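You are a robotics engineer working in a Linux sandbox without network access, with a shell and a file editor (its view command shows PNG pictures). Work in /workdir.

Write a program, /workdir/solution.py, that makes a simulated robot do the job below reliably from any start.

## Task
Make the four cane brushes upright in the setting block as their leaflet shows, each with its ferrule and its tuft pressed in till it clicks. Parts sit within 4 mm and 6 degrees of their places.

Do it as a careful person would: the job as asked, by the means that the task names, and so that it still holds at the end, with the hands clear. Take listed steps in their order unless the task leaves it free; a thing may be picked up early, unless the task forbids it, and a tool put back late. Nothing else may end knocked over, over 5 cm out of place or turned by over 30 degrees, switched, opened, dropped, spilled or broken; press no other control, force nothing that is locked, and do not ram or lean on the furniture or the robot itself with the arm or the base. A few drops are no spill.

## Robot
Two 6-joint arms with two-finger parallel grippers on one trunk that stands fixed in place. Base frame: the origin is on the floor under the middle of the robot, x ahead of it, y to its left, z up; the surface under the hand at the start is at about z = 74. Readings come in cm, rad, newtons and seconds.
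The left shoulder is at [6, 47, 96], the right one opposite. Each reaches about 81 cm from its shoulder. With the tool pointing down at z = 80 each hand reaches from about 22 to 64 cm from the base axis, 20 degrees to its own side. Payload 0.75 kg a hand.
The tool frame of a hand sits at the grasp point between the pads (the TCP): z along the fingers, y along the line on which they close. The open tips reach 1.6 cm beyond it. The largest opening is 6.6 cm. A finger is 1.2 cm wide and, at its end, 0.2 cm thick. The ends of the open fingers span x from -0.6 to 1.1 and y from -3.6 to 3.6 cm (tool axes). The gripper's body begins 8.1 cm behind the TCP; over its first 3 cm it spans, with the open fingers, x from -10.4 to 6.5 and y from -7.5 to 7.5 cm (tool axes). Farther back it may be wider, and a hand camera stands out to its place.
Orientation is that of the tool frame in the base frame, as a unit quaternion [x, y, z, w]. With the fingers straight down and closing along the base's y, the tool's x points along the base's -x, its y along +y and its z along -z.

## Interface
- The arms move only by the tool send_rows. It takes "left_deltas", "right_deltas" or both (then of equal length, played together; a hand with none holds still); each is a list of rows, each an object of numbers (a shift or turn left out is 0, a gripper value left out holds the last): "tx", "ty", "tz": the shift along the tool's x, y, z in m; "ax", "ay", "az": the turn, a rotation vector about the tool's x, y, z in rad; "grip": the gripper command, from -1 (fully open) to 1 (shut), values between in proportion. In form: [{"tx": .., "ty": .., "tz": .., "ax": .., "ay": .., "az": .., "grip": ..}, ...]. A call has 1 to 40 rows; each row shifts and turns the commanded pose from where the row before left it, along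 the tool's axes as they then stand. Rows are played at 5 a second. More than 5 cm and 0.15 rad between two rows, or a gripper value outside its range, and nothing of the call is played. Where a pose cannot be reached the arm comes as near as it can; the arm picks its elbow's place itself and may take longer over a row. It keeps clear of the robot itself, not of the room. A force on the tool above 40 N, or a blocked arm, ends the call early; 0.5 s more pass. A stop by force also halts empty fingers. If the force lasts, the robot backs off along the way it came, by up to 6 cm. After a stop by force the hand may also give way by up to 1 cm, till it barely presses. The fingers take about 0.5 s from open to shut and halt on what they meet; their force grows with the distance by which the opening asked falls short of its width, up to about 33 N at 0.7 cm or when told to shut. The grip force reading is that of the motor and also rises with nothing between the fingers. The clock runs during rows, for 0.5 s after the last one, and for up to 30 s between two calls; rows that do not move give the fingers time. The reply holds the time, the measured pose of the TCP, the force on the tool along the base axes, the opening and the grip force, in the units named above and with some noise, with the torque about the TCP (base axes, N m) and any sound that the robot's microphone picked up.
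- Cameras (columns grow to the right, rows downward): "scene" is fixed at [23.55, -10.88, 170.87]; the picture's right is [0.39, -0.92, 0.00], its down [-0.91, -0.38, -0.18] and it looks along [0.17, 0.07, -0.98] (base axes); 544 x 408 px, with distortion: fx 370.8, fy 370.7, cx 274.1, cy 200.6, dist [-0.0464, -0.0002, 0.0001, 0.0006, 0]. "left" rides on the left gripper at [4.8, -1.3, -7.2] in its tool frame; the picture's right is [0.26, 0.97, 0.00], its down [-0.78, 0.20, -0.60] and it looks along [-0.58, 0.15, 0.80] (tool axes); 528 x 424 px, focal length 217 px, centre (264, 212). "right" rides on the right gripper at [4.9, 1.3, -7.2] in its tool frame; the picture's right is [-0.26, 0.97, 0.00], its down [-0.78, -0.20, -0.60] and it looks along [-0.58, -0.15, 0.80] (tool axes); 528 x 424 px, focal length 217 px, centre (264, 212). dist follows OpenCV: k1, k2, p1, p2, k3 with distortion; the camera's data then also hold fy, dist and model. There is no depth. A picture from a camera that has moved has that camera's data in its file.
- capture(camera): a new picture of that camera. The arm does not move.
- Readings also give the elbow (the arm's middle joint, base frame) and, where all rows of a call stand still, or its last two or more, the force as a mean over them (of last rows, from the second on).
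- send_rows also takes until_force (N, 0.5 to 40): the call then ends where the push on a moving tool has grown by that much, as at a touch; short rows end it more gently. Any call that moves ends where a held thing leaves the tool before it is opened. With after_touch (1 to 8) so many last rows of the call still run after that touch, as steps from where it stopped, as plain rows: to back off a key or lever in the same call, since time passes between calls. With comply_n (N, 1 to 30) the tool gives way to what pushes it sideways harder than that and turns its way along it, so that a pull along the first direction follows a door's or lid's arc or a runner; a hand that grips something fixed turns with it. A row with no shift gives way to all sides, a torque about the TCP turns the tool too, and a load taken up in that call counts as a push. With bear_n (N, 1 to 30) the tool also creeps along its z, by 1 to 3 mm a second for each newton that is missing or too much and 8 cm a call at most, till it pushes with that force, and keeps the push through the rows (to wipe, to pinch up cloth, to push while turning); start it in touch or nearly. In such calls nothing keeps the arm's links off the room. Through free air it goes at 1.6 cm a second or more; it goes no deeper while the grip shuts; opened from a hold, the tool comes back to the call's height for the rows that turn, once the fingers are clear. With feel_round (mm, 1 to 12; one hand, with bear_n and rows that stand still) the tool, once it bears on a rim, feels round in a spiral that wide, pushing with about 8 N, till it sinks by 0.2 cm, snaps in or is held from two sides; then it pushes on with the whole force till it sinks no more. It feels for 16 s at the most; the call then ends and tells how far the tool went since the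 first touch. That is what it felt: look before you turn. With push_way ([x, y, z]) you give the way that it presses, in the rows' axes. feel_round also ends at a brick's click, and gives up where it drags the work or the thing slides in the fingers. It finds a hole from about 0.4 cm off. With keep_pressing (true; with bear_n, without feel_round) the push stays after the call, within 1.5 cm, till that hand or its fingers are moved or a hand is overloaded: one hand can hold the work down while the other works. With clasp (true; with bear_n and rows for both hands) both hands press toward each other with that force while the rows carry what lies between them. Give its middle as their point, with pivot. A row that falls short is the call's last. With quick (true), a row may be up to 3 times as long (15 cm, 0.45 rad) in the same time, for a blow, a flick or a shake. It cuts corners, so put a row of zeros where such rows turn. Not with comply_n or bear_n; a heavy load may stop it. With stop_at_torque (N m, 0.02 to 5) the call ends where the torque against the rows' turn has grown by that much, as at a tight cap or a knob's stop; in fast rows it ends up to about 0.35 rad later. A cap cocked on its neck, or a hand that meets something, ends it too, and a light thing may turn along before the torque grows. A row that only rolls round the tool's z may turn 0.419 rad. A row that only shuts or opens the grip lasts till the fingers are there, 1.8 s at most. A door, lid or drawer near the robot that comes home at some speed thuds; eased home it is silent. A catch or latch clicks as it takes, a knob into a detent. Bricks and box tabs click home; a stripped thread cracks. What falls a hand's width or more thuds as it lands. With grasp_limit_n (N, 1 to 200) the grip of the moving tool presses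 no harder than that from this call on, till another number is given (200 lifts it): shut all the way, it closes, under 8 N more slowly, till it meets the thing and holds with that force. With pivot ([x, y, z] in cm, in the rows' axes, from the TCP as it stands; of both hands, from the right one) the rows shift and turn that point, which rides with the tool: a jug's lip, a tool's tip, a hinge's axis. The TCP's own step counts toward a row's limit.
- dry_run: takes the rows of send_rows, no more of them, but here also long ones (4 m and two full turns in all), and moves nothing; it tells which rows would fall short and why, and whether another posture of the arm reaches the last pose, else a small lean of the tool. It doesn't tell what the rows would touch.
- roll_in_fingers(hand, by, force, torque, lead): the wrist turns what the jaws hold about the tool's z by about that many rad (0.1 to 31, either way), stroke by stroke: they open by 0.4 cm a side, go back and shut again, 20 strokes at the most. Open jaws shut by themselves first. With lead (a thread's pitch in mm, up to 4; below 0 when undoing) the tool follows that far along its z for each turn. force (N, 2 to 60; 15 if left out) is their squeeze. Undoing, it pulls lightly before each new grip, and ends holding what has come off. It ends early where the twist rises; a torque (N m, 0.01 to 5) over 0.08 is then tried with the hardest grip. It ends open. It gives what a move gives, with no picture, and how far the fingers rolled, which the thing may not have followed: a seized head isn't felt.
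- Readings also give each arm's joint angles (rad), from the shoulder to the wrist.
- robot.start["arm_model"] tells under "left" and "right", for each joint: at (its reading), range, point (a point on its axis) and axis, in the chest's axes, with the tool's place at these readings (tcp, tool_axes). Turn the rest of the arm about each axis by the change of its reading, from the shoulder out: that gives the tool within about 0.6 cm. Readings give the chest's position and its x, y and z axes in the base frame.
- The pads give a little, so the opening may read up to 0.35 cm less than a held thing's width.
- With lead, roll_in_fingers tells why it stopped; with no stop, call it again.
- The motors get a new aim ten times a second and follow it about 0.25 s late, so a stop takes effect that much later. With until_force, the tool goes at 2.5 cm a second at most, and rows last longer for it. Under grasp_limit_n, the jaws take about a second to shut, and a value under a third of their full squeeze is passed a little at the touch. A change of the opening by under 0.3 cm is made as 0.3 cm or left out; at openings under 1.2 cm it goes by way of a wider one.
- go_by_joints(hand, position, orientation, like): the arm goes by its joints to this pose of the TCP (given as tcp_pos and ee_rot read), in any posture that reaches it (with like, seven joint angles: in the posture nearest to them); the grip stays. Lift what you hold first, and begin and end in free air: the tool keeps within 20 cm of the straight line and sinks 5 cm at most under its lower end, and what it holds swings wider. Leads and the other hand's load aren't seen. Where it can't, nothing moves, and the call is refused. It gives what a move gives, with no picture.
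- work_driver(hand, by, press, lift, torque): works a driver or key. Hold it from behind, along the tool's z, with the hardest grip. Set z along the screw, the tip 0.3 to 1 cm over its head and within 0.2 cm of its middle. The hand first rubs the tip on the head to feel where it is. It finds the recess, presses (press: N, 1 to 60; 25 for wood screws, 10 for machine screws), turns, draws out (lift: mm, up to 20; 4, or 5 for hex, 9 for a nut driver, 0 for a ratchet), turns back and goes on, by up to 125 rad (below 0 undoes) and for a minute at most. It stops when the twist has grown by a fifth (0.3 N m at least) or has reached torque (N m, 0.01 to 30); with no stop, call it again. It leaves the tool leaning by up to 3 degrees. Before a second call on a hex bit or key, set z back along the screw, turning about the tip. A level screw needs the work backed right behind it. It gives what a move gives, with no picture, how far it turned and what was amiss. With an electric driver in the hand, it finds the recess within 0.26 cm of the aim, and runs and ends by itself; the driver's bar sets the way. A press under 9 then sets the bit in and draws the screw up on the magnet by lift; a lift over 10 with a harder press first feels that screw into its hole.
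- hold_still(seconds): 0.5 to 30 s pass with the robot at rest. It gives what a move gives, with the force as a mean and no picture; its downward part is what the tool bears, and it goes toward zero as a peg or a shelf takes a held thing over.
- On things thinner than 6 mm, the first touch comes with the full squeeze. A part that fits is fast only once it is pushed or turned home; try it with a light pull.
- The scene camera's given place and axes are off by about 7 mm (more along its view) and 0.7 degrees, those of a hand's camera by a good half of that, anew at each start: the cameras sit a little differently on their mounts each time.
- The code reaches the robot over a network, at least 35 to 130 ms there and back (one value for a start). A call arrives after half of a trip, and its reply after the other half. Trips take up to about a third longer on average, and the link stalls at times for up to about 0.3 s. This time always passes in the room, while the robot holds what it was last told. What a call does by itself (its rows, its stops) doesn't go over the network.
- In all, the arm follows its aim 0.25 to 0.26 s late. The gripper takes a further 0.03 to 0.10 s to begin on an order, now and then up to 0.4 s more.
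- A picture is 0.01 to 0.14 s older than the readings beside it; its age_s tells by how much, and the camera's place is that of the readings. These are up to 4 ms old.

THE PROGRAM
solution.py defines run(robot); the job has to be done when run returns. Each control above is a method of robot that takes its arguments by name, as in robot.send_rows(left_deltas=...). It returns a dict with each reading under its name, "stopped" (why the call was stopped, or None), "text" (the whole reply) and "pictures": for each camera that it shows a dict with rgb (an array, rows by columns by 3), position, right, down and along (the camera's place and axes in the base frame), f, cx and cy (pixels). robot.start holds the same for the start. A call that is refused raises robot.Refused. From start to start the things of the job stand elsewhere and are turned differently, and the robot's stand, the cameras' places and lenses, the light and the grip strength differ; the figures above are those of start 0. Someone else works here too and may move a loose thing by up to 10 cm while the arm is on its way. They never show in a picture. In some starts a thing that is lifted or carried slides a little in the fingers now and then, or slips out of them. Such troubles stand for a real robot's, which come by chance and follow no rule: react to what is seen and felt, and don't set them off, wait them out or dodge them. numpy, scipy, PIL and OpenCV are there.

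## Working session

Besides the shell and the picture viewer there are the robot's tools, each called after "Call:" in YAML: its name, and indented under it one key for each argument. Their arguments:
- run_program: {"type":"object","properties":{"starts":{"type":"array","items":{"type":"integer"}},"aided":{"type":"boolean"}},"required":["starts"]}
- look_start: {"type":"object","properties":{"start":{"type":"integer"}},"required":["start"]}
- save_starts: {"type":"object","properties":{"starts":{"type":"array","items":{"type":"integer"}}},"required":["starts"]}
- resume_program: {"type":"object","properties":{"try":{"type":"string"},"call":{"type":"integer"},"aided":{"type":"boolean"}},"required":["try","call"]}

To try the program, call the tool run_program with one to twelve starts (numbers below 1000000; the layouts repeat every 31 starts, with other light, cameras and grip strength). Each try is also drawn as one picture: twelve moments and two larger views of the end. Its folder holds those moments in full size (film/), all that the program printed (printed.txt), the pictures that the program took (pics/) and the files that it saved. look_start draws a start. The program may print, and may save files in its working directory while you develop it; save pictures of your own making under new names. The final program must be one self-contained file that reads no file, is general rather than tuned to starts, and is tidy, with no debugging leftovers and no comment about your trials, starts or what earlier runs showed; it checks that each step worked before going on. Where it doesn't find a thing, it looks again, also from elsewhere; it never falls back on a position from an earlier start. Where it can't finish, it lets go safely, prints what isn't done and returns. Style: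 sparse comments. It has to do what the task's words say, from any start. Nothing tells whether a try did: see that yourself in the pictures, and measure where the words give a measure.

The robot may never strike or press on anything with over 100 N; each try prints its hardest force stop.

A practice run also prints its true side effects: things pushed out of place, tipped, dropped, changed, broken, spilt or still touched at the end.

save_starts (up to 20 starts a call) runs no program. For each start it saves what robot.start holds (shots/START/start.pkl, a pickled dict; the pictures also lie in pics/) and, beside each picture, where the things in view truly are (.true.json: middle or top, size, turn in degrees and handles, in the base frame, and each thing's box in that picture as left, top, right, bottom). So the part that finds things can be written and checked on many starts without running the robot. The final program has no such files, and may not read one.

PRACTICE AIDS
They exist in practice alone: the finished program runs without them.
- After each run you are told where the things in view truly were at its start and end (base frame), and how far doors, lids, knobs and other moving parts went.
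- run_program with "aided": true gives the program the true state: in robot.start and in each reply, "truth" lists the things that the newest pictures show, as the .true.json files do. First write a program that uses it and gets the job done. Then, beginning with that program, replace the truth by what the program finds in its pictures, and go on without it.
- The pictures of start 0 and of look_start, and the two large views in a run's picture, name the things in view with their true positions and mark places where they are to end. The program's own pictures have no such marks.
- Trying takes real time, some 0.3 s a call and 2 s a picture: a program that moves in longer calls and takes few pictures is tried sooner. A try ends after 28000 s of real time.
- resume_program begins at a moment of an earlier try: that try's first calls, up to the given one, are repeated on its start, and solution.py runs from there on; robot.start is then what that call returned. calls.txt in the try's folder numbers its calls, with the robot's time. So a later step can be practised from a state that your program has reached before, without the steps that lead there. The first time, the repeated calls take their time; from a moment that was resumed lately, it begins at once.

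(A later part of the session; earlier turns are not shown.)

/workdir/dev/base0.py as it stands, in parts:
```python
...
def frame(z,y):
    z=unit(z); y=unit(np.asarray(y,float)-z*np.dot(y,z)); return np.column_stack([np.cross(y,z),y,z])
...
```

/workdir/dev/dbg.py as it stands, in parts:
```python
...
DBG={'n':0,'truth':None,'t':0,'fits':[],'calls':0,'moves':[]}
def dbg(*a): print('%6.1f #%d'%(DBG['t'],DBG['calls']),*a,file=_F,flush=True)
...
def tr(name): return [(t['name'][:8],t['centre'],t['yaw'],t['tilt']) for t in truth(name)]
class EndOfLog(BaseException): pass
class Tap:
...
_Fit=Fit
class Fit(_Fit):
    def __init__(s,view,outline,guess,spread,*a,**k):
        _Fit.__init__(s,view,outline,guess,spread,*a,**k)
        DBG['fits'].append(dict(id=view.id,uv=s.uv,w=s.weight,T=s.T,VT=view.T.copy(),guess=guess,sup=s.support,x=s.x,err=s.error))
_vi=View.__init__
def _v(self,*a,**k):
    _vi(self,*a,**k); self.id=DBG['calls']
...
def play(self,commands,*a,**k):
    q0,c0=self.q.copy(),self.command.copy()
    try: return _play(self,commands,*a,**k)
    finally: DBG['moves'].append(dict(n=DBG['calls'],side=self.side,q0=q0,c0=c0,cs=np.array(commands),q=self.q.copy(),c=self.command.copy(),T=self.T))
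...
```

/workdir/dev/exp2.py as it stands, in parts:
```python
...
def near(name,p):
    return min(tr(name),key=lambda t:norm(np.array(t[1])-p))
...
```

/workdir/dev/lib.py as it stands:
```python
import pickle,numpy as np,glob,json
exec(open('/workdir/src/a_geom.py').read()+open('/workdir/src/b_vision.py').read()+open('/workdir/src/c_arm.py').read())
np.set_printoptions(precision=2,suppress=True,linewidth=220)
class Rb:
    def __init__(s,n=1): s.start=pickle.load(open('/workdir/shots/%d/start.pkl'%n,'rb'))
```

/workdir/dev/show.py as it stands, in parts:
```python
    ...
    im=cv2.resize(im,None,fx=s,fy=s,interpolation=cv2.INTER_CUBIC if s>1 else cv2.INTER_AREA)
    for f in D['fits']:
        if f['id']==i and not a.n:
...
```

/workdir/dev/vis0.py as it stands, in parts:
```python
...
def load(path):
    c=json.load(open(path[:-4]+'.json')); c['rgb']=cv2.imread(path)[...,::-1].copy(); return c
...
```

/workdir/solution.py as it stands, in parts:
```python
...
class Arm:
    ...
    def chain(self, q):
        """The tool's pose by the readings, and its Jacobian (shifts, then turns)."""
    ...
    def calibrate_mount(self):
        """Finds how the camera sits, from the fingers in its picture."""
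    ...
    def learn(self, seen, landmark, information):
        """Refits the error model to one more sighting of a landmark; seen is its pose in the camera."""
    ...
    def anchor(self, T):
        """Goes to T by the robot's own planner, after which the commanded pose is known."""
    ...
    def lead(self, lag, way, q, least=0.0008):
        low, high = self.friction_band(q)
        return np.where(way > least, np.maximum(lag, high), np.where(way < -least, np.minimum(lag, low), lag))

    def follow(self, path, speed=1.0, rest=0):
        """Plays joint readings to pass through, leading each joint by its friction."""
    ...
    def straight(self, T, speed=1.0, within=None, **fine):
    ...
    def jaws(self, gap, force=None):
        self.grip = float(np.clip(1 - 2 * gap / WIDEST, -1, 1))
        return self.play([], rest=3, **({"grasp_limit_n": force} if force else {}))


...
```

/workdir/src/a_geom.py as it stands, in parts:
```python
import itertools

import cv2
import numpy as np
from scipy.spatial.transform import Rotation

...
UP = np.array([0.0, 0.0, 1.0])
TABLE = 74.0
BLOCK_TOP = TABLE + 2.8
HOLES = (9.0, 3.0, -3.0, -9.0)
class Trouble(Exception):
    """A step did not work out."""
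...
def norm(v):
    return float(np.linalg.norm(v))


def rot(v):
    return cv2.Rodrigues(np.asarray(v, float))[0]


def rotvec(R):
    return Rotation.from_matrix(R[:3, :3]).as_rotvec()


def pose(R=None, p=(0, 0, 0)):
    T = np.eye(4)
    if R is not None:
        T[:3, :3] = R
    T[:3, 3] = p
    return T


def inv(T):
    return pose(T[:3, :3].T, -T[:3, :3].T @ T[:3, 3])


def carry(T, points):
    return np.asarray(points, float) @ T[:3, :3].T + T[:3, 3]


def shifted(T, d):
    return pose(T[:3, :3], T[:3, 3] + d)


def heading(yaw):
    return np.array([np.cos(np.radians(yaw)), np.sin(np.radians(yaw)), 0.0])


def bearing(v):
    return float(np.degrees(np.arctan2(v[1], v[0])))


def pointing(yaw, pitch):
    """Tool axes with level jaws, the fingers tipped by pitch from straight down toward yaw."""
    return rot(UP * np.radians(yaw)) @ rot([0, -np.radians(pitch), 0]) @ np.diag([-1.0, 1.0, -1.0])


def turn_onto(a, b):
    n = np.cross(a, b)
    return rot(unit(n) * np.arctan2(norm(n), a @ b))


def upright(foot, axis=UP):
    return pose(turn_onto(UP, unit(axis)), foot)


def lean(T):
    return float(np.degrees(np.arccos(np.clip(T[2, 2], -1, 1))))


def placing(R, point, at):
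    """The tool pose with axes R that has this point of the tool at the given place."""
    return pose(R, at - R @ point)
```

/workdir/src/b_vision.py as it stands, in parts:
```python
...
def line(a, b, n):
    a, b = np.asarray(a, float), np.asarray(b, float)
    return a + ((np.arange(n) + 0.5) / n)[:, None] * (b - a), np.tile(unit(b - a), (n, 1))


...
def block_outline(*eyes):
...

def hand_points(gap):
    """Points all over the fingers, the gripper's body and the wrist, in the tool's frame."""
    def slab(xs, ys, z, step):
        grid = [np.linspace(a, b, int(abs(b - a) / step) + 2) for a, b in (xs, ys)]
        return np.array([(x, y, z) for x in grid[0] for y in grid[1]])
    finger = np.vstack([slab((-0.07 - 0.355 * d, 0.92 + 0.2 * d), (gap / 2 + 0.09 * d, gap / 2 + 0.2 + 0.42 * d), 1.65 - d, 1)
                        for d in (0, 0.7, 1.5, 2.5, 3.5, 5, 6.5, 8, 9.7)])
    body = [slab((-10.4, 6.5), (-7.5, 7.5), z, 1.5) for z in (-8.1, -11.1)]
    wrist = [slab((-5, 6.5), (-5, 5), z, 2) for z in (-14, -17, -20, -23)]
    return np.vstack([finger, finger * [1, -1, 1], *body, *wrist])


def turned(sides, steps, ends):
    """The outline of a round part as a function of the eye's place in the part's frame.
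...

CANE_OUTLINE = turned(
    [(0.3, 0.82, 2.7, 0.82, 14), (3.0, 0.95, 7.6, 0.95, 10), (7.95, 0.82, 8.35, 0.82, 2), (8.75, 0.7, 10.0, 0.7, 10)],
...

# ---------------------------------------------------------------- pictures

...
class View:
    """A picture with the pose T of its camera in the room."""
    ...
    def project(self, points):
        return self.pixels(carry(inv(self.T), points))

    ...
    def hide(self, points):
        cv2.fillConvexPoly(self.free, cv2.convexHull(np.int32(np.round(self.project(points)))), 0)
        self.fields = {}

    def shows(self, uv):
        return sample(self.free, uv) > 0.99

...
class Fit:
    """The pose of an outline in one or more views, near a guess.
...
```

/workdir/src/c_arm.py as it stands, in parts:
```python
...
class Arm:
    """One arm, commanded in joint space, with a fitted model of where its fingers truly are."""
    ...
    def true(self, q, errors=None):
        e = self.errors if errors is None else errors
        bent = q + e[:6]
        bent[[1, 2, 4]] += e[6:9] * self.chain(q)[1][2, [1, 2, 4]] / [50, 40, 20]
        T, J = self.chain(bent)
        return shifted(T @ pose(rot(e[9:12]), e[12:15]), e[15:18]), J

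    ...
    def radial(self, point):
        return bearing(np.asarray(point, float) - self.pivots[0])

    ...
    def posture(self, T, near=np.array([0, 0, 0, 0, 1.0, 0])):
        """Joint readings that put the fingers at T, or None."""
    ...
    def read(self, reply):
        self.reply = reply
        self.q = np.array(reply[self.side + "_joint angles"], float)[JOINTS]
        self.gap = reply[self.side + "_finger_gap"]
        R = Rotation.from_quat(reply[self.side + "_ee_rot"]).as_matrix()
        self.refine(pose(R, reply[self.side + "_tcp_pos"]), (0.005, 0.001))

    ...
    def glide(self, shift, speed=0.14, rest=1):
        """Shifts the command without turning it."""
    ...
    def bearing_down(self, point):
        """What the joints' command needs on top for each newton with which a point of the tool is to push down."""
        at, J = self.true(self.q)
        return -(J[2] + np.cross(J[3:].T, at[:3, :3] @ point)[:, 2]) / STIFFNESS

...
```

View /workdir/start0/pics/000_scene.png

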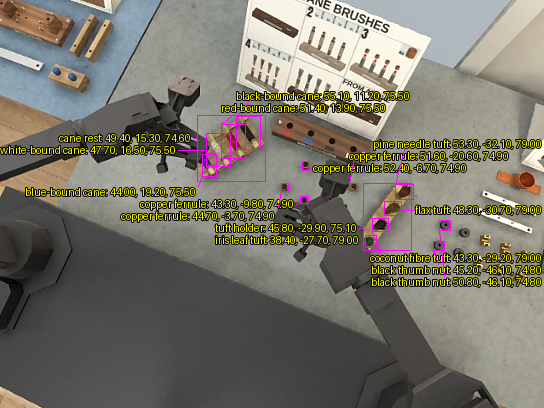

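```bash
cd /workdir; cat dev/exp3.py; python3 - <<'E'
import pickle
for r in ['012_start1','013_start1']:
    D=pickle.load(open('runs/%s/dbg.pkl'%r,'rb')); print(r,[(k,v['side'][0]) for k,v in D['views'].items()])
E
tail -30 runs/013_start1/dbg.txt
```

```text
KP=np.array([200,215,280,50,50,10.])
def run(robot):
    R=Arm(robot,'right'); R.jaws(0); D=[]
    tip=np.array([.7,0,1.65]); rng=np.random.default_rng(0)
    for p,dy,th in (((60.3,-2,76.8),0,42),((60.3,-8,76.8),35,35),((60.3,-14,76.8),-30,25)):
        p=np.array(p); G=placing(pointing(R.radial(p)+dy,th),tip,p)
        R.anchor(shifted(G,UP*6)); c=R.command.copy()
        for k in range(30):
            R.play([R.solve(shifted(R.chain(R.command)[0],-UP*.5),R.command)],speed=.2,rest=1)
            if R.reply['right_ft_force'][2]>7.5: break
        c0=R.command.copy(); at,J=R.chain(R.q); J[:3]+=np.cross(J[3:].T,carry(at,tip)-at[:3,3]).T; dbg(k,R.q,carry(at,tip))
        for k in range(22):
            F=np.array([rng.uniform(-4,4),rng.uniform(-4,4),rng.uniform(4,20)]) if k>1 else np.array([0,0,6.*k+6])
            R.play([c0-F@J[:3]/100/KP],speed=.3,rest=3)
            D.append((R.q.copy(),R.command.copy(),R.reply['right_mean force'],F)); dbg(F,R.reply['right_mean force'],((R.command-R.q)*1000).round(),carry(R.T,tip))
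        R.play([c0,c],speed=.5)
    pickle.dump(D,open('D.pkl','wb'))
012_start1 [(3, 's'), (4, 'l'), (5, 'r'), (8, 'r'), (11, 'r'), (14, 'r'), (17, 'r'), (21, 'l'), (24, 'l'), (30, 'l'), (34, 'l'), (39, 'l'), (43, 'l'), (49, 'r'), (55, 'r'), (59, 'r'), (65, 'r'), (72, 'r'), (86, 'r'), (89, 'r'), (97, 'r'), (101, 'r'), (104, 'r'), (106, 'r'), (108, 'r'), (113, 'r'), (116, 'r'), (118, 'r'), (121, 'r'), (124, 'r'), (128, 'r')]
013_start1 []
  96.0 #64 [ 2.58 -0.16  7.72] [-1.37, -2.42, 19.46] [ 7. 22. 20. -8. -3. -1.] [59.99 -8.09 77.18]
  97.4 #65 [2.42 3.39 8.26] [-2.54, -1.27, 19.74] [ -4.  25.  22. -18.  -0.  -3.] [59.99 -8.09 77.18]
  99.2 #66 [ 0.31 -0.46 18.9 ] [-10.35, -6.44, 29.87] [  2.  56.  28. -26.   7.   1.] [60.   -8.09 77.17]
 101.0 #67 [-3.68  1.86 13.83] [-5.33, -2.55, 26.29] [-12.  39.  19. -27. -13.  -3.] [60.01 -8.08 77.16]
 103.0 #68 [-3.77  1.75  4.26] [-4.11, -2.07, 15.16] [-14.  17. -11. -12.  -7.  -2.] [60.   -8.08 77.16]
 105.3 #69 [ 2.06  0.1  18.87] [-14.01, -7.98, 27.92] [  3.  60.  26. -22.  18.   2.] [59.98 -8.09 77.18]
 107.7 #70 [-3.47  2.73  5.07] [0.24, 0.81, 16.97] [-15.  16.   0. -16. -14.  -1.] [60.02 -8.08 77.16]
 123.2 #84 11 [ 0.62  0.99  0.95 -0.32  0.87  0.76] [ 60.15 -14.33  76.74]
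 124.8 #85 [0. 0. 6.] [-2.37, -0.76, 16.69] [ 1. 19.  5.  9. -4.  2.] [ 60.16 -14.33  76.73]
 126.4 #86 [ 0.  0. 12.] [-12.81, -8.17, 22.21] [ 1. 33. 20. 13. -5.  3.] [ 60.16 -14.33  76.73]
 128.0 #87 [-1.25 -0.56 19.46] [-5.6, -3.24, 29.52] [ 1. 53. 27. 18. -0.  3.] [ 60.17 -14.33  76.72]
 129.9 #88 [ 0.5  -1.93  7.87] [1.97, 1.08, 18.79] [ 8. 23.  7. 13. -6.  3.] [ 60.17 -14.32  76.73]
 131.3 #89 [ 3.1  -2.19  5.99] [-6.24, -6.36, 16.69] [13. 20.  7. 18. -3.  3.] [ 60.16 -14.33  76.74]
 133.1 #90 [-1.69  0.69 12.87] [-11.24, -7.06, 23.52] [-4. 34. 20. 10. -7.  0.] [ 60.17 -14.32  76.73]
 134.5 #91 [2.48 0.48 8.61] [-3.75, -2.77, 19.7] [ 4. 24. 20. 16. -2.  1.] [ 60.16 -14.33  76.73]
 136.1 #92 [-0.7   2.54 14.02] [5.0, 5.74, 24.74] [-7. 39. 23.  9.  4.  0.] [ 60.18 -14.33  76.72]
 137.6 #93 [ 3.67 -1.04 12.84] [-9.51, -8.65, 23.01] [10. 37. 25. 25.  1.  2.] [ 60.15 -14.33  76.74]
 139.4 #94 [0.75 2.79 6.33] [-6.09, -2.66, 16.49] [-5. 18. 17.  2. -3.  0.] [ 60.16 -14.33  76.74]
 140.8 #95 [-0.75  3.28  4.69] [-2.25, 0.5, 14.27] [-9. 11. 16. -3. -9.  0.] [ 60.16 -14.32  76.74]
 142.9 #96 [ 2.58 -0.68 17.28] [-6.69, -5.49, 26.46] [ 7. 50. 29. 27.  6.  3.] [ 60.16 -14.34  76.73]
 145.1 #97 [-3.92 -1.08  5.26] [-5.6, -2.83, 16.37] [ -2.  13.  -1.   5. -17.   2.] [ 60.17 -14.32  76.72]
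 147.1 #98 [ 1.22 -1.81 15.24] [-2.84, -3.23, 24.33] [ 8. 46. 16. 25.  6.  2.] [ 60.17 -14.34  76.73]
 148.7 #99 [ 3.55 -2.99 17.84] [-9.09, -9.21, 28.26] [15. 54. 21. 35. 11.  1.] [ 60.17 -14.34  76.73]
 150.7 #100 [-3.52 -0.95 10.88] [-0.21, 1.14, 21.77] [-2. 30.  6. 12. -9. -2.] [ 60.18 -14.33  76.72]
 152.4 #101 [-0.09  3.81 16.41] [-5.18, -1.8, 24.94] [-10.  52.  18.  13.  22.  -3.] [ 60.18 -14.34  76.73]
 154.0 #102 [-1.53 -1.84 17.81] [-0.8, -0.33, 28.03] [ 4. 51. 16. 23.  3.  2.] [ 60.18 -14.33  76.72]
 155.6 #103 [3.05 0.09 9.51] [-0.2, -0.68, 20.06] [ 6. 27. 21. 15. -1.  1.] [ 60.16 -14.33  76.73]
 157.0 #104 [ 3.96 -1.47  6.92] [0.92, -0.69, 17.48] [12. 19. 19. 17. -7.  2.] [ 60.16 -14.33  76.74]
 158.8 #105 [ 3.04  2.5  14.69] [11.6, 8.35, 22.81] [-1. 46. 25. 18. 17. -4.] [ 60.17 -14.34  76.74]
 160.1 #106 [ 3.67  3.41 15.97] [5.13, 4.34, 24.28] [-2. 50. 27. 18. 23. -2.] [ 60.17 -14.34  76.74]
```

```bash
cd /workdir; python3 dev/show.py 012_start1 8 14 21 24 30 49 72 97 101 113 116 124 -n -c 4 -s 0.75
```

```text
(no output)
```

View /workdir/v/m.png

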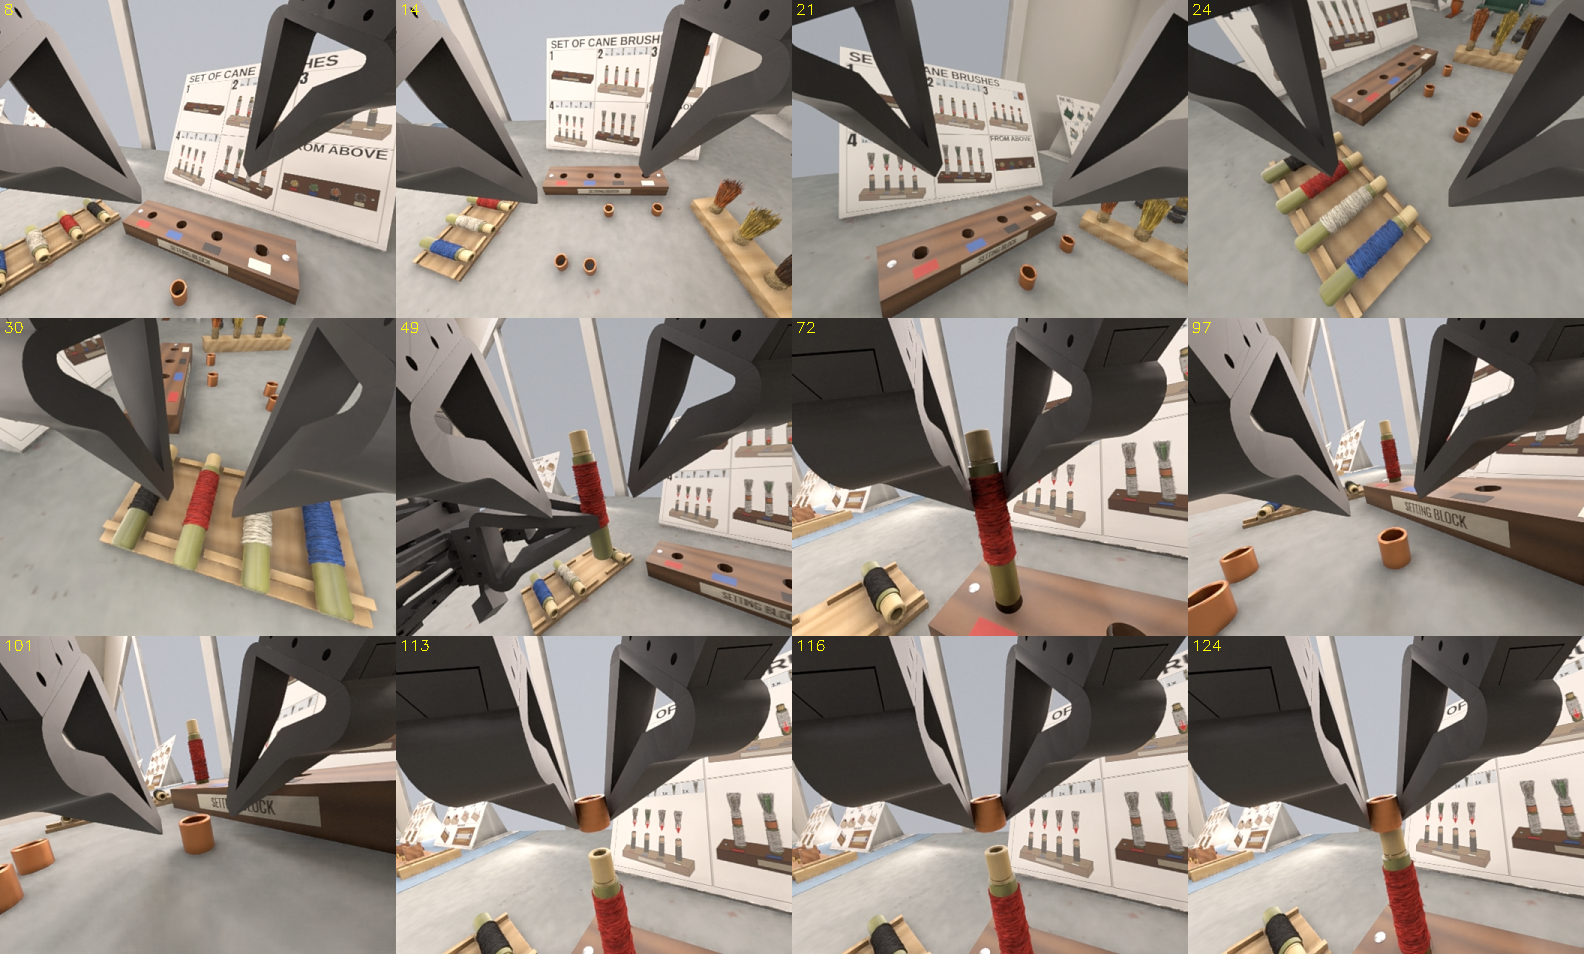

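```bash
cd /workdir; python3 - <<'E'
exec(open('dev/lib.py').read())
R=Arm(Rb(1),'right'); print(R.limits.T, R.links, R.stretched, R.pivots)
for hole,y in enumerate(HOLES):
    p=np.array([60.7,-8.5+y,85.5])
    print('hole',hole,R.radial(p))
    for th in (35,47,60,75,90):
        out=[]
        for yaw in (-15,0,15,30,45,60,75):
            q=R.posture(placing(pointing(yaw,th),np.array([.42,0,1]),p))
            out.append('      -          ' if q is None else '%4.2f %4.2f %5.2f %5.2f'%tuple(q[1:5]))
        if hole in (0,3): print(th,' | '.join(out))
for n in range(31):
    t=json.load(open('shots/%d/pics/000_scene.true.json'%n))['things']
    g=lambda s:[x for x in t if s in x['name']]
    r=g('cane rest'); h=g('holder')
    print(n,[(x['centre'][:2],x['yaw']) for x in r+h],[tuple(np.round(x['centre'][:2]).astype(int).tolist()) for x in g('ferrule')], set(x['yaw'] for x in g('bound')))
E
```

```text
[[-3.05 -1.82  0.03 -3.05 -1.83 -3.05]
 [ 3.05  1.22  3.11  3.05  2.2   3.05]] (30.589236669129225, 30.00467296938928, 19.974999374217763) 0.19554182944977727 [[  6.   -47.01  91.21]
 [  6.   -47.01  96.02]
 [ 14.35 -39.68 124.52]
 [ 29.39 -26.5  124.33]
 [ 36.91 -19.9  124.24]
 [ 36.73 -20.06 113.77]]
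hole 0 40.97613592934753
35       -           |       -           |       -           |       -           |       -           |       -           |       -          
47       -           |       -           | 1.11 0.59 -0.58  0.80 | 1.01 0.80 -0.34  0.56 | 0.99 0.83  0.13  0.51 | 1.05 0.71  0.50  0.67 |       -          
60       -           |       -           | 1.02 0.90 -1.14  0.56 | 0.94 1.07 -1.13  0.24 | 0.92 1.10  0.81  0.11 | 0.97 1.00  1.17  0.41 | 1.10 0.73  1.08  0.75
75       -           |       -           | 1.04 1.04  1.29 -0.62 | 0.96 1.21  0.68 -0.41 | 0.95 1.24 -0.27 -0.36 | 1.00 1.14 -1.05 -0.51 | 1.12 0.88  1.64  0.76
90       -           |       -           | 1.14 1.04  0.90 -0.84 | 1.07 1.21  0.40 -0.74 | 1.05 1.24 -0.15 -0.73 | 1.10 1.14 -0.68 -0.79 |       -          
hole 1 37.193646311217364
hole 2 32.99071944486507
hole 3 28.346334144096485
35 0.81 1.09 -0.60  0.93 | 0.73 1.23 -0.51  0.72 | 0.69 1.32 -0.31  0.57 | 0.67 1.34  0.04  0.52 | 0.69 1.30  0.36  0.60 | 0.74 1.21  0.54  0.77 | 0.83 1.04  0.60  0.98
47 0.78 1.25 -0.95  0.83 | 0.69 1.42 -0.99  0.55 | 0.64 1.52 -0.87  0.29 | 0.62 1.55  0.18  0.16 | 0.64 1.50  0.93  0.35 | 0.70 1.39  0.98  0.61 | 0.80 1.20  0.93  0.89
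60 0.79 1.36 -1.35  0.84 | 0.70 1.55  1.50 -0.57 | 0.64 1.67  0.99 -0.34 | 0.62 1.70 -0.15 -0.23 | 0.65 1.65 -1.14 -0.38 | 0.71 1.52 -1.58 -0.63 | 0.82 1.30  1.30  0.91
75 0.87 1.41  1.42 -1.00 | 0.77 1.63  1.04 -0.81 | 0.71 1.76  0.53 -0.69 | 0.70 1.79 -0.07 -0.66 | 0.72 1.74 -0.66 -0.71 | 0.79 1.59 -1.14 -0.85 | 0.89 1.35 -1.49 -1.05
90 0.99 1.39  1.18 -1.22 | 0.89 1.62  0.82 -1.11 | 0.84 1.75  0.40 -1.06 | 0.83 1.79 -0.05 -1.05 | 0.85 1.73 -0.50 -1.07 | 0.91 1.57 -0.91 -1.13 | 1.01 1.33 -1.25 -1.26
0 [([49.4, 15.3], -126.0), ([45.8, -29.9], -106.0)] [(52, -7), (43, -10), (45, -4), (52, -21)] {145.0}
1 [([51.8, 15.9], -103.0), ([44.9, -28.7], -80.0)] [(53, -9), (44, -2), (44, -6), (54, -18)] {168.0}
2 [([47.1, 14.2], -110.0), ([52.4, -30.7], -113.0)] [(54, 3), (44, -10), (46, 2), (49, -13)] {161.0}
3 [([59.4, -33.3], -111.0)] [(52, -1), (54, -11), (44, -12), (43, -6)] {-143.0}
4 [([51.1, 15.3], -95.0), ([48.9, -25.7], -107.0)] [(43, -4), (52, -12), (48, -8), (42, -12)] {176.0}
5 [([51.6, 16.2], -80.0), ([42.8, -25.8], -97.0)] [(43, -1), (53, 4), (53, -8), (51, -18)] {-169.0}
6 [([54.5, 19.1], -83.0), ([42.4, -25.6], -110.0)] [(52, 4), (51, -3), (44, -12), (44, -3)] {-173.0}
7 [([45.0, 14.8], -100.0), ([44.9, -27.9], -67.0)] [(54, 3), (49, -5), (53, -3), (60, -27)] {171.0}
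8 [([47.8, 14.9], -113.0)] [(46, 3), (45, -1), (52, -10), (45, -8)] {158.0}
9 [([50.3, 16.4], -113.0), ([54.4, -29.8], -94.0)] [(54, 0), (50, -7), (54, -17), (47, -14)] {158.0}
10 [([53.0, 14.3], -55.0), ([44.2, -29.4], -102.0)] [(49, 1), (45, -7), (50, -3), (45, -12)] {-144.0}
11 [([46.9, 16.0], -84.0), ([44.4, -23.2], -78.0)] [(45, 2), (51, 2), (54, -2), (51, -7)] {-173.0}
12 [([53.7, 15.4], -63.0), ([52.3, -27.8], -77.0)] [(47, -5), (46, -12), (50, -18)] {-153.0}
13 [([53.7, 19.5], -71.0), ([53.0, -25.3], -88.0)] [(54, -7), (46, 1), (47, -4), (46, -12)] {-160.0}
14 [([52.3, 14.9], -62.0), ([57.3, -26.6], -99.0)] [(45, 1), (53, 2), (48, -11), (49, -15)] {-152.0}
15 [([50.3, 12.8], -126.0), ([53.2, -29.3], -109.0)] [(52, 0), (44, -6), (51, -4), (54, -19)] {145.0}
16 [([43.7, 13.6], -55.0), ([43.2, -28.6], -63.0)] [(43, 0), (49, -6), (51, -1), (42, -9)] {-144.0}
17 [([50.4, 11.3], -81.0), ([52.9, -32.8], -107.0)] [(50, 0), (51, -7), (54, -22), (52, -15)] {-170.0}
18 [([49.9, -31.0], -112.0)] [(48, 7), (44, -14), (54, -4), (49, -20)] {-176.0}
19 [([51.9, 16.3], -88.0), ([52.9, -30.4], -121.0)] [(47, 6), (51, -4), (47, -2), (54, -11)] {-178.0}
20 [([49.6, 11.4], -71.0), ([47.4, -27.1], -123.0)] [(48, -1), (48, -6), (50, -12), (43, -16)] {-160.0}
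21 [([46.1, 12.3], -65.0)] [(43, -8), (53, -12), (50, -21), (45, -12)] {-154.0}
22 [([51.7, 13.4], -78.0)] [(54, -12), (46, -2), (52, -1), (48, -18)] {-168.0}
23 [([54.0, 18.7], -109.0), ([48.7, -32.0], -104.0)] [(44, -12), (54, -13), (50, -5), (50, -13)] {162.0}
24 [([43.0, 12.0], -79.0), ([44.4, -25.4], -89.0)] [(54, -12), (48, -18)] {-168.0}
25 [([53.0, 15.7], -108.0), ([50.0, -33.1], -63.0)] [(49, 4), (48, -5), (49, -21), (47, -16)] {162.0}
26 [([53.2, 15.8], -74.0), ([54.0, -27.8], -125.0)] [(48, 1), (52, -3), (48, -6), (43, -6)] {-163.0}
27 [([47.7, 14.2], -77.0), ([50.3, -30.1], -79.0)] [(53, -10), (53, -3), (45, -7), (52, -23)] {-166.0}
28 [] [(60, 11), (52, -5), (54, -21), (57, -25)] {-162.0}
29 [([52.0, 13.9], -91.0), ([52.7, -33.8], -63.0)] [(42, -2), (52, 3), (50, -12), (50, -5)] {180.0}
30 [([45.3, 12.7], -87.0)] [(52, 2), (48, -5), (53, -8), (42, -11)] {-176.0}
```

```bash
cd /workdir; python3 - <<'E'
s=open('src/b_vision.py').read()
a=s.index('CANE_OUTLINE = turned('); b=s.index('# ---------------------------------------------------------------- pictures')
s=s[:a]+'''class Shape:
    """A kind of part: its outline, its radii along its length, and how it is taken and put in."""

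    def __init__(self, name, outline, stations, radii, hold, opening, depth):
        self.name, self.outline, self.stations, self.radii = name, outline, stations, radii
        self.length, self.hold, self.opening, self.depth = stations[-1], hold, opening, depth
        s = np.linspace(0, self.length, 8)
        self.skin = np.array([UP * a + heading(b) * self.radius(a) for a in s for b in range(0, 360, 60)])

    def radius(self, s):
        return np.interp(s, self.stations, self.radii)


CANE_SIDES = [(0.3, 0.82, 2.7, 0.82, 14), (3.0, 0.95, 7.6, 0.95, 10), (7.95, 0.82, 8.35, 0.82, 2)]
CANE_STEPS = [(2.82, 0.9, 6), (7.82, 0.88, 6)]
CANE = Shape("cane", turned(CANE_SIDES + [(8.75, 0.7, 10.0, 0.7, 10)], CANE_STEPS,
                            [(0, -1, 0.82, 0, 0.2, 10), (10.2, 1, 0.7, 0.4, 0.1, 8)]),
             (0, 2.8, 7.8, 10.2), (0.82, 0.95, 0.95, 0.7), hold=7.0, opening=3.8, depth=2.2)
FERRULE = Shape("ferrule", turned([(0.15, 0.95, 1.65, 0.95, 10)], [],
                                  [(0, -1, 0.95, 0.72, 0.09, 12), (1.8, 1, 0.95, 0.72, 0.09, 12)]),
                (0, 1.8), (0.95, 0.95), hold=1.1, opening=3.8, depth=1.8)
TUFT = Shape("tuft", turned([(0.2, 0.38, 1.3, 0.38, 8), (1.5, 0.7, 3.0, 0.7, 10), (3.4, 0.64, 7.0, 1.2, 10)],
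                            [(1.42, 0.66, 8)], [(0, -1, 0.38, 0, 0.1, 5)]),
             (0, 1.4, 3.1, 8.5), (0.4, 0.7, 0.7, 1.4), hold=2.5, opening=4.2, depth=1.4)
CAPPED_CANE_OUTLINE = turned(CANE_SIDES + [(8.6, 0.95, 10.05, 0.95, 12)], CANE_STEPS + [(8.45, 0.92, 8)],
                             [(10.22, 1, 0.95, 0.4, 0.09, 10)])


'''+s[b:]
s=s.replace('''def hand_points(gap):''','''@functools.lru_cache(None)
def hand_points(gap):''')
open('src/b_vision.py','w').write(s)
s=open('src/a_geom.py').read()
s=s.replace('import itertools\n','import functools\nimport itertools\n').replace('from scipy.spatial.transform','from scipy.spatial import cKDTree\nfrom scipy.spatial.transform')
open('src/a_geom.py','w').write(s)
s=open('dev/dbg.py').read()
a=s.index('class Fit(_Fit)'); b=s.index('_vi=View.__init__')
s=s[:a]+'''class Fit(_Fit):
    def __init__(s,views,outline,guess,spread,*a,**k):
        _Fit.__init__(s,views,outline,guess,spread,*a,**k); i=0
        for view,uv in zip(views,s.traces):
            DBG['fits'].append(dict(id=view.id,uv=uv,w=s.weight[i:i+len(uv)],T=s.T,VT=view.T.copy(),guess=guess,sup=s.support,x=s.x,k=(id(outline),len(uv)))); i+=len(uv)
'''+s[b:]
s=s.replace("class EndOfLog","def fmt(T): return '%s/%s'%(T[:3,3],np.degrees(np.arcsin(T[:3,2])).round(1))\ndef near(name,p):\n    t=tr(name); return min(t,key=lambda t:norm(np.array(t[1])-p)) if t else None\nclass EndOfLog")
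open('dev/dbg.py','w').write(s)
s=open('dev/show.py').read()
s=s.replace("for f in D['fits']:","for f in {f.get('k',j):f for j,f in enumerate(D['fits']) if f['id']==i}.values():")
open('dev/show.py','w').write(s)
E
cat > src/e_plan.py <<'E'
# ---------------------------------------------------------------- keeping clear

TIP = np.array([0.42, 0.0, 1.0])
HOVER = 5.0


class Part:
    def __init__(self, shape, colour, T):
        self.shape, self.colour, self.T = shape, colour, T
        self.fixed = False

    def __str__(self):
        return f"{self.colour} {self.shape.name}".strip()

    @property
    def middle(self):
        return carry(self.T, UP * self.shape.length / 2)

    def distance(self, points):
        x, y, s = carry(inv(self.T), points).T
        beyond = np.maximum(-s, s - self.shape.length)
        return np.hypot(np.maximum(np.hypot(x, y) - self.shape.radius(s), 0), np.maximum(beyond, 0))


def box_distance(points, T, half):
    return np.linalg.norm(np.maximum(np.abs(carry(inv(T), points)) - half, 0), axis=1)


def grip_on(s, pitch, roll=0):
    """The tool's pose in a part's frame when it holds the part s from its foot."""
    return placing(pointing(roll, pitch), TIP, UP * s)


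def approach_way(arm, goal, slope):
    """The line along which a hand comes down with every joint turning one way, and its level axes."""
    out = heading(arm.radial(goal[:3, 3]))
    side = np.cross(UP, out)
    return UP + slope * (0.12 * out - 0.15 * side), np.array([out, side, UP])


class Room:
    """What is known to stand on the table, and where the hands fit in between."""

    def __init__(self, arms):
        self.arms, self.block, self.parts, self.holder = arms, None, [], []

    def obstacles(self, arm, skip=None):
        """A function that gives the distances of points from each thing in the way of this arm."""
        other, = (a for a in self.arms if a is not arm)
        hand = cKDTree(carry(other.T, hand_points(round(other.gap, 1))))
        parts = [p for p in self.parts if p is not skip and p is not arm.part]

        def distances(points):
            x, y, z = carry(inv(self.block), points).T
            leaflet = np.maximum.reduce([4 + 0.25 * (z + 2.8) - x, z - 25, np.abs(y) - 32])
            rows = [points[:, 2] - TABLE, leaflet, hand.query(points, distance_upper_bound=12)[0] - 0.5,
                    box_distance(points, shifted(self.block, -1.4 * UP), (3.2, 13, 1.4))]
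            rows += [box_distance(points, T, half) for T, half in self.holder]
            return np.array(rows + [p.distance(points) for p in parts])
        return distances

    def ease(self, arm, goal, gap, distances, near=None):
        """The cost of working with the tool at goal, and the posture for it."""
        q = arm.posture(goal) if near is None else arm.posture(goal, near)
        if q is None or abs(q[4]) < 0.22:
            return np.inf, None
        above = arm.posture(shifted(goal, HOVER * approach_way(arm, goal, 1)[0]), q)
        if above is None:
            return np.inf, None
        points = hand_points(gap)
        margins = 0.2 + 0.09 * np.linalg.norm(points - TIP, axis=1)
        crowding = (margins / np.maximum(distances(carry(goal, points)), 1e-3)).max(1)
        if crowding.max() > 2:
            return np.inf, None
        straight_wrist = min(abs(q[4]), abs(above[4])) if q[4] * above[4] > 0 else 0
        strain = np.maximum([(1 - min(q[2], above[2])) / 0.3, (0.6 - straight_wrist) / 0.2, (q[1] - 1.0) / 0.12], 0)
        return (crowding ** 2).sum() + (strain ** 2).sum() + 0.1 * (q[3] ** 2 + q[5] ** 2), q

    def best_turn(self, arm, frame, grip, gap, distances):
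        """The easiest way round a part's axis for this grip: its cost and the tool's pose in the frame."""
        grips = [pose(rot(UP * np.radians(roll))) @ grip for roll in range(0, 360, 8)]
        costs = [self.ease(arm, frame @ g, gap, distances)[0] for g in grips]
        return min(costs), grips[int(np.argmin(costs))]

    def route(self, arm, T, q=None):
        """Joint readings on a clear way to the pose T."""
        q = arm.posture(T) if q is None else q
        if q is None:
            raise Trouble(f"out of the {arm.side} arm's reach")
        distances, start = self.obstacles(arm), arm.T
        points = hand_points(round(arm.gap, 1))
        if arm.part:
            points = np.vstack([points, carry(arm.held, arm.part.shape.skin)])

        def way_out(at, posture, lift, draw):
            path = arm.line(posture, shifted(at, UP * lift - draw * heading(arm.radial(at[:3, 3]))))
            return path and [posture] + path

        def slack(path):
            poses = [arm.chain(p)[0] for p in path]
            clear = np.array([distances(carry(arm.true(p)[0], points)).min() for p in path])
            ends = [np.array([norm(P[:3, 3] - poses[i][:3, 3]) for P in poses]) for i in (0, -1)]
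            wanted = np.minimum.reduce([np.full(len(path), 3.0), clear[0] + 0.2 * ends[0], clear[-1] + 0.2 * ends[1]])
            return (clear - wanted).min()

        options = []
        for lifts in ((0, 0), (3, 0), (0, 4), (4, 4), (8, 0), (0, 8), (8, 8), (13, 4), (4, 13), (13, 13), (19, 19)):
            for draw in (0.1, 0.7):
                up, down = way_out(start, arm.q, lifts[0], draw * lifts[0]), way_out(T, q, lifts[1], draw * lifts[1])
                if up and down:
                    steps = int(np.abs(down[-1] - up[-1]) @ [25, 25, 18, 4, 8, 4] / 1.5) + 2
                    legs = [up, list(np.linspace(up[-1], down[-1], steps)), down[::-1]]
                    options.append((slack(sum(legs, [])), legs))
                    if options[-1][0] > -0.3:
                        return legs
        if options and max(o[0] for o in options) > -1.2:
            return max(options, key=lambda o: o[0])[1]
        raise Trouble(f"no clear way for the {arm.side} hand")

    def lookout(self, arm, point, toward, spans, slopes):
        """A pose from which the hand's camera sees the point beneath its fingers, looking about toward."""
        distances, points, best = self.obstacles(arm), hand_points(round(arm.gap, 1)), (np.inf, None)
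        for turn, span, slope, aside in itertools.product(range(-40, 41, 10), spans, slopes, (-20, 0, 20)):
            ray = heading(toward + turn) * np.cos(np.radians(slope)) - UP * np.sin(np.radians(slope))
            cost = (turn / 25) ** 2 + (span / spans[0]) ** 2 + ((slope - slopes[0]) / 20) ** 2 + (aside / 30) ** 2
            T = placing(pointing(toward + turn + aside, 78 - slope), arm.mount[:3, 3], point - span * ray)
            q = arm.posture(T) if cost < best[0] else None
            if q is not None and q[2] > 0.5:
                clear = distances(carry(T, points)).min()
                cost += (2.5 / max(clear - 1.5, 1e-3)) ** 2
                best = min(best, (cost, T), key=lambda o: o[0])
        if best[0] > 50:
            raise Trouble(f"the {arm.side} camera finds no place to look from")
        return best[1]


E
cat > src/f_job.py <<'E'
# ---------------------------------------------------------------- the job

class Brush:
    def __init__(self, colour, hole):
        self.colour, self.hole, self.parts = colour, hole, {}

    def mouth(self, shape):
        """Where the foot of this kind of part goes in."""
        return self.hole if shape is CANE else carry(self.parts[CANE].T, UP * CANE.length)


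class Job:
    def __init__(self, robot):
        self.robot = robot
        self.left, self.right = Arm(robot, "left"), Arm(robot, "right")
        self.room = Room((self.left, self.right))
        self.brushes = []

    # ---- moving

    def travel(self, arm, T):
        for leg in self.room.route(arm, T):
            if norm(leg[-1] - leg[0]) > 0.01:
                arm.follow(leg[1:][::-2][::-1], 0.7 if arm.part else 1.0)
        arm.play([], rest=1)

    def park(self, arm):
        place = arm.pivots[0] * [0, 0.65, 0] + [36, 0, TABLE + 24]
        if norm(arm.T[:3, 3] - place) > 5:
            self.travel(arm, pose(pointing(arm.radial(place), 20), place))

    def close_in(self, arm, point, goal, aim, slope, stop, tolerance):
        """Brings a point of the tool down to stop above its place in goal, which aim looks for anew."""
        way, axes = approach_way(arm, goal, slope)
        self.travel(arm, shifted(goal, way * HOVER))
        goal = aim()
        for _ in range(4):
            arm.straight(shifted(goal, way * HOVER), 0.4)
            arm.straight(shifted(goal, way * 2.8), 0.2)
            for height, look in ((2.0, True), (1.1, False), (0.4, True), (0, False)):
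                step = axes @ (carry(goal, point) + UP * stop + way * height - carry(arm.T, point))
                arm.glide(np.clip(step, [0.4 * step[2], -0.03, -2], [0.03, 1, 0]) @ axes)
                if look:
                    goal = aim()
                miss = axes @ (carry(arm.T, point) - carry(goal, point))
                dbg('  cone', height, 'miss', miss, 'rot', (axes @ rotvec(arm.T @ inv(goal)) * 57.3).round(1))
            if np.hypot(*miss[:2]) < tolerance and norm(rotvec(inv(goal) @ arm.T)) < 0.05:
                break
            arm.glide(UP * 2.5, 0.3)
        return goal

    # ---- seeing

    def sight(self, arm):
        """A view from the hand; where it shows the block, that corrects the model of the arm."""
        view, block = arm.look(), self.room.block
        known = len(arm.sightings) > 2
        spread = [0.012] * 3 + [0.25] * 3 if known else [0.05] * 3 + [1.0] * 3
        if view.shows(view.project(carry(block, block_outline()[0]))).sum() > 80:
            fit = Fit([view], block_outline, block, spread, about=view.T, search=3 if known else 6)
            fit = Fit([view], block_outline, fit.T, [0.05] * 3 + [1.0] * 3, reaches=(2, 2))
            dbg('  block', arm.side, 'sup %.2f n %d' % (fit.support, fit.count), np.degrees(rotvec(inv(block) @ fit.T)), (inv(block) @ fit.T)[:3, 3])
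            if fit.support > 0.5 and fit.count > 60:
                arm.learn(inv(view.T) @ fit.T, block, fit.information)
                view.T = arm.T @ arm.mount
        return view

    def measure(self, part, views, spread):
        fit = Fit(views, part.shape.outline, part.T, spread, about=pose(None, part.middle), search=4)
        dbg('  part', part, 'sup %.2f n %d' % (fit.support, fit.count), fit.x.round(1), fmt(fit.T), near(part.shape.name, part.middle))
        if fit.support < 0.3:
            raise Trouble(f"the {part} is not where it was")
        part.T = fit.T

    def measure_held(self, arm, views, doubt):
        fit = Fit(views, arm.part.shape.outline, arm.T @ arm.held, doubt * np.array([0.015, 0.05, 0.015, 0.15, 0.08, 0.15]),
                  about=arm.T @ pose(None, TIP), search=2 * doubt)
        dbg('  held', arm.part, 'sup %.2f n %d' % (fit.support, fit.count), fit.x.round(1), fmt(fit.T), near(arm.part.shape.name, fit.T[:3, 3]))
        arm.part.T, arm.held = fit.T, inv(arm.T) @ fit.T

    # ---- taking

    def grasp(self, arm, part, grip, spread):
        def aim():
            self.measure(part, [self.sight(arm)], spread)
            return part.T @ grip
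        arm.jaws(part.shape.opening)
        self.close_in(arm, TIP, part.T @ grip, aim, 0.5, 0.05, 0.3)
        held = inv(arm.T) @ part.T
        arm.jaws(0)
        s = carry(inv(held), TIP)[2]
        dbg('gap', arm.gap, s)
        held[1, 3] -= carry(held, UP * s)[1]
        arm.part, arm.held = part, held

    def pick(self, arm, part, grip):
        lying = lean(part.T) > 45
        self.grasp(arm, part, grip, [0.01, 0.01, 0.04 if lying else 1e-4, 0.4, 0.4, 0.15])
        arm.straight(shifted(arm.T, UP * 4.5), 0.25, rest=1)
        self.measure_held(arm, [arm.look()], 1)

    def let_go(self, arm):
        arm.part.T, shape = arm.T @ arm.held, arm.part.shape
        arm.jaws(shape.opening)
        arm.part = arm.held = None

    def hand_over(self, giver, taker, pitch):
        part = giver.part
        place = upright(carry(self.room.block, [-17, 10, 7]))
        level = giver.T @ giver.held
        _, grip = self.room.best_turn(giver, place, inv(giver.held), 1.8, self.room.obstacles(giver))
        grips = [pose(rot(UP * np.radians(r))) @ inv(giver.held) for r in range(0, 360, 8)]
        grip = max(grips, key=lambda g: g[:3, 2] @ heading(giver.radial(place[:3, 3]) - 10))
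        self.travel(giver, place @ grip)
        self.measure_held(giver, [giver.look()], 2)
        cost, grip = self.room.best_turn(taker, part.T, grip_on(part.shape.hold, pitch), part.shape.opening,
                                         self.room.obstacles(taker, part))
        dbg('handover', cost, bearing((part.T @ grip)[:3, 2]), giver.q)
        self.grasp(taker, part, grip, [0.03, 0.03, 1e-4, 0.5, 0.5, 0.5])
        self.let_go(giver)
        giver.straight(giver.T @ pose(None, [0, 0, -6]), 0.5)
        self.measure_held(taker, [taker.look()], 1.5)

    def fetch(self, part, brush):
        shape, room, right, left = part.shape, self.room, self.right, self.left
        seat = upright(brush.mouth(shape) - UP * shape.depth)
        around = room.obstacles(right, brush.parts.get(CANE))
        around = room.obstacles(right)
        plans = []
        for pitch in range(25, 91, 5):
            cost, _ = room.best_turn(right, seat, grip_on(shape.hold, pitch), 2.8, around)
            if np.isfinite(cost):
                if shape is CANE:
                    plans.append((cost, pitch, None))
                else:
                    more, grip = room.best_turn(right, part.T, grip_on(shape.hold, pitch), shape.opening, room.obstacles(right, part))
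                    plans.append((cost + more, pitch, grip))
        dbg('plans', [(round(c, 1), p) for c, p, _ in plans])
        _, pitch, grip = min(plans, key=lambda p: p[0])
        if grip is None:
            plans = [room.best_turn(left, part.T, grip_on(3.7, p), shape.opening, room.obstacles(left, part)) for p in (75, 90, 105)]
            dbg('left', [round(p[0], 1) for p in plans])
            self.pick(left, part, min(plans, key=lambda p: p[0])[1])
            self.hand_over(left, right, pitch)
        else:
            dbg('pick', pitch, bearing((part.T @ grip)[:3, 2]), right.posture(part.T @ grip))
            self.pick(right, part, grip)

    # ---- putting in

    def align(self, brush):
        """Measures the held part and its socket from two sides; gives the tool's pose for entering."""
        right, shape = self.right, self.right.part.shape
        views = [self.sight(right), self.sight(self.left)]
        fingers = hand_points(round(right.gap, 1))
        fingers = fingers[fingers[:, 2] > -8]
        nearer = fingers[:, 1] * carry(inv(right.T), views[1].T[:3, 3])[1] > 0
        if shape is not CANE:
            cane = brush.parts[CANE]
            outline = CANE.outline if shape is FERRULE else CAPPED_CANE_OUTLINE
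            top = pose(None, brush.mouth(shape))
            fits = [Fit([view], outline, cane.T, [0.02, 0.02, 1e-4, d, d, d], about=top, search=4) for view, d in zip(views, (0.15, 0.3))]
            tops = [carry(fit.T, UP * CANE.length) for fit in fits]
            views[1].T = shifted(views[1].T, tops[0] - tops[1])
            fit = Fit(views, outline, fits[0].T, [0.02, 0.02, 1e-4, 0.15, 0.15, 0.15], about=top, reaches=(3, 2, 2))
            dbg('  socket', ['%.2f' % f.support for f in fits + [fit]], tops[0] - tops[1], carry(fit.T, UP * CANE.length), fmt(fit.T), near('cane', cane.middle))
            cane.T = fit.T
        views[1].hide(carry(right.T, fingers[nearer]))
        self.measure_held(right, views, 1.5)
        R = turn_onto(right.part.T[:3, 2], UP) @ right.T[:3, :3]
        return placing(R, right.held[:3, 3], brush.mouth(shape))

    def insert(self, brush):
        right, left, room = self.right, self.left, self.room
        part = right.part
        shape, mouth = part.shape, brush.mouth(part.shape)
        cost, grip = room.best_turn(right, upright(mouth - UP * shape.depth), inv(right.held), 2.8, room.obstacles(right))
        goal = upright(mouth) @ grip
        dbg('place', cost, bearing(goal[:3, 2]), right.posture(goal))
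        self.travel(right, shifted(goal, approach_way(right, goal, 1)[0] * HOVER))
        left.jaws(0)
        self.travel(left, room.lookout(left, mouth + UP, bearing(goal[:3, 2]) - 90, (15, 18, 22, 26), (30, 40, 50) if shape is CANE else (10, 20, 30)))
        goal = self.close_in(right, right.held[:3, 3], goal, lambda: self.align(brush), 1, 0.3, 0.08)
        foot, mouth = right.held[:3, 3], brush.mouth(shape)
        start = right.chain(right.command)[0][2, 3] - right.T[2, 3]
        for k in range(14):
            right.glide(-UP * 0.3)
            at = carry(right.T, foot) - mouth
            lag = start - (right.chain(right.command)[0][2, 3] - right.T[2, 3])
            dbg('  sink', at, 'lag %.2f' % lag, right.reply['right_ft_force'])
            if lag > 0.7:
                break
        right.look(), left.look()
        dbg(near(shape.name, mouth), near('cane', mouth))
        if at[2] > -0.3:
            raise Trouble("it does not go in")
        if shape is not CANE:
            base, q0, T0 = right.command.copy(), right.q.copy(), right.T
            for force in range(4, 37, 4):
                sunk = right.posture(shifted(T0, UP * (carry(right.T, foot) - carry(T0, foot))[2]), q0) - q0
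                heard = right.play([base + sunk + force * right.bearing_down(foot)], 0.3, rest=2)
                dbg('  press', force, carry(right.T, foot) - mouth, right.reply['right_ft_force'], (rotvec(right.T @ inv(T0)) * 57.3).round(1))
                if "click" in heard:
                    break
            right.look(), left.look()
            dbg(near(shape.name, mouth), near('cane', mouth))
        right.play([right.q + right.lead(np.zeros(6), right.q)], 0.3, rest=1)
        self.let_go(right)
        part.fixed, brush.parts[shape] = True, part
        right.straight(shifted(right.T, -3 * heading(bearing(right.T[:3, 2])) + UP * 1.5), 0.3)
        right.look(), left.look()
        dbg('done', part, fmt(part.T), near(shape.name, mouth), near('cane', mouth))


E
cat > dev/aided.py <<'E'
def truth_pose(t,length):
    c=np.array(t['centre'],float)
    a=heading(t['yaw']+90) if t['tilt']>45 else UP
    return upright(c-a*length/2,a)
COL=dict(red='flax',blue='iris',black='pine',white='coconut')
def setup(robot):
    J=Job(robot); L,R=J.left,J.right
    L.anchor(pose(pointing(0,0),[35,35,100])); R.anchor(pose(pointing(0,0),[35,-35,100]))
    robot.capture(camera='scene'); T0=list(DBG['truth'])
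    B=J.room.block=pose(None,[60.7,-8.5,BLOCK_TOP])
    for t in T0:
        n=t['name']
        if 'bound' in n: J.room.parts.append(Part(CANE,n.split('-')[0],truth_pose(t,10.2)))
        elif 'ferrule' in n: J.room.parts.append(Part(FERRULE,'',truth_pose(t,1.8)))
        elif 'holder' in n: J.room.holder.append((pose(rot(UP*np.radians(t['yaw'])),t['centre']),np.array(t['size'])/2))
        elif 'tuft' in n: J.room.parts.append(Part(TUFT,n.split()[0],truth_pose(t,8.5)))
    for a in (L,R): dbg(a.calibrate_mount(),(inv(a.given_mount)@a.mount)[:3,3])
    for p,dy,th in [((52,-14,93),0,30),((58,-12,88),0,40),((42,-8,97),-30,15),((52,-26,96),45,15)]:
        J.travel(R,pose(pointing(R.radial(p+(0,)[:0])+dy,th),p)); J.sight(R)
    J.park(R)
    for p,dy,th in [((52,0,91),0,35),((44,-2,95),35,20),((46,14,88),-30,0)]:
        J.travel(L,pose(pointing(L.radial(p)+dy,th),p)); J.sight(L)
    J.brushes=[Brush(c,carry(B,[0,y,0])) for c,y in zip(COL,HOLES)]
    return J
def do(J,shape,b):
    dbg('=====',shape.name,b.colour)
    ps=[p for p in J.room.parts if p.shape is shape and not p.fixed and p.colour in ('',b.colour,COL[b.colour])]
    if shape is not CANE: J.park(J.left)
    J.fetch(min(ps,key=lambda p:p.middle[0]),b); J.insert(b)
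    if shape is CANE: J.park(J.right)
def run(robot):
    J=setup(robot)
    for shape,i in SEQ: do(J,shape,J.brushes[i])
SEQ=[(CANE,0),(FERRULE,0),(TUFT,0)]
E
cat > build.sh <<'E'
#!/bin/bash
cd /workdir; cat src/*.py "$@" dev/dbg.py > solution.py; python3 -m py_compile solution.py
E
chmod +x build.sh; ./build.sh dev/aided.py
```

```text
(no output)
```

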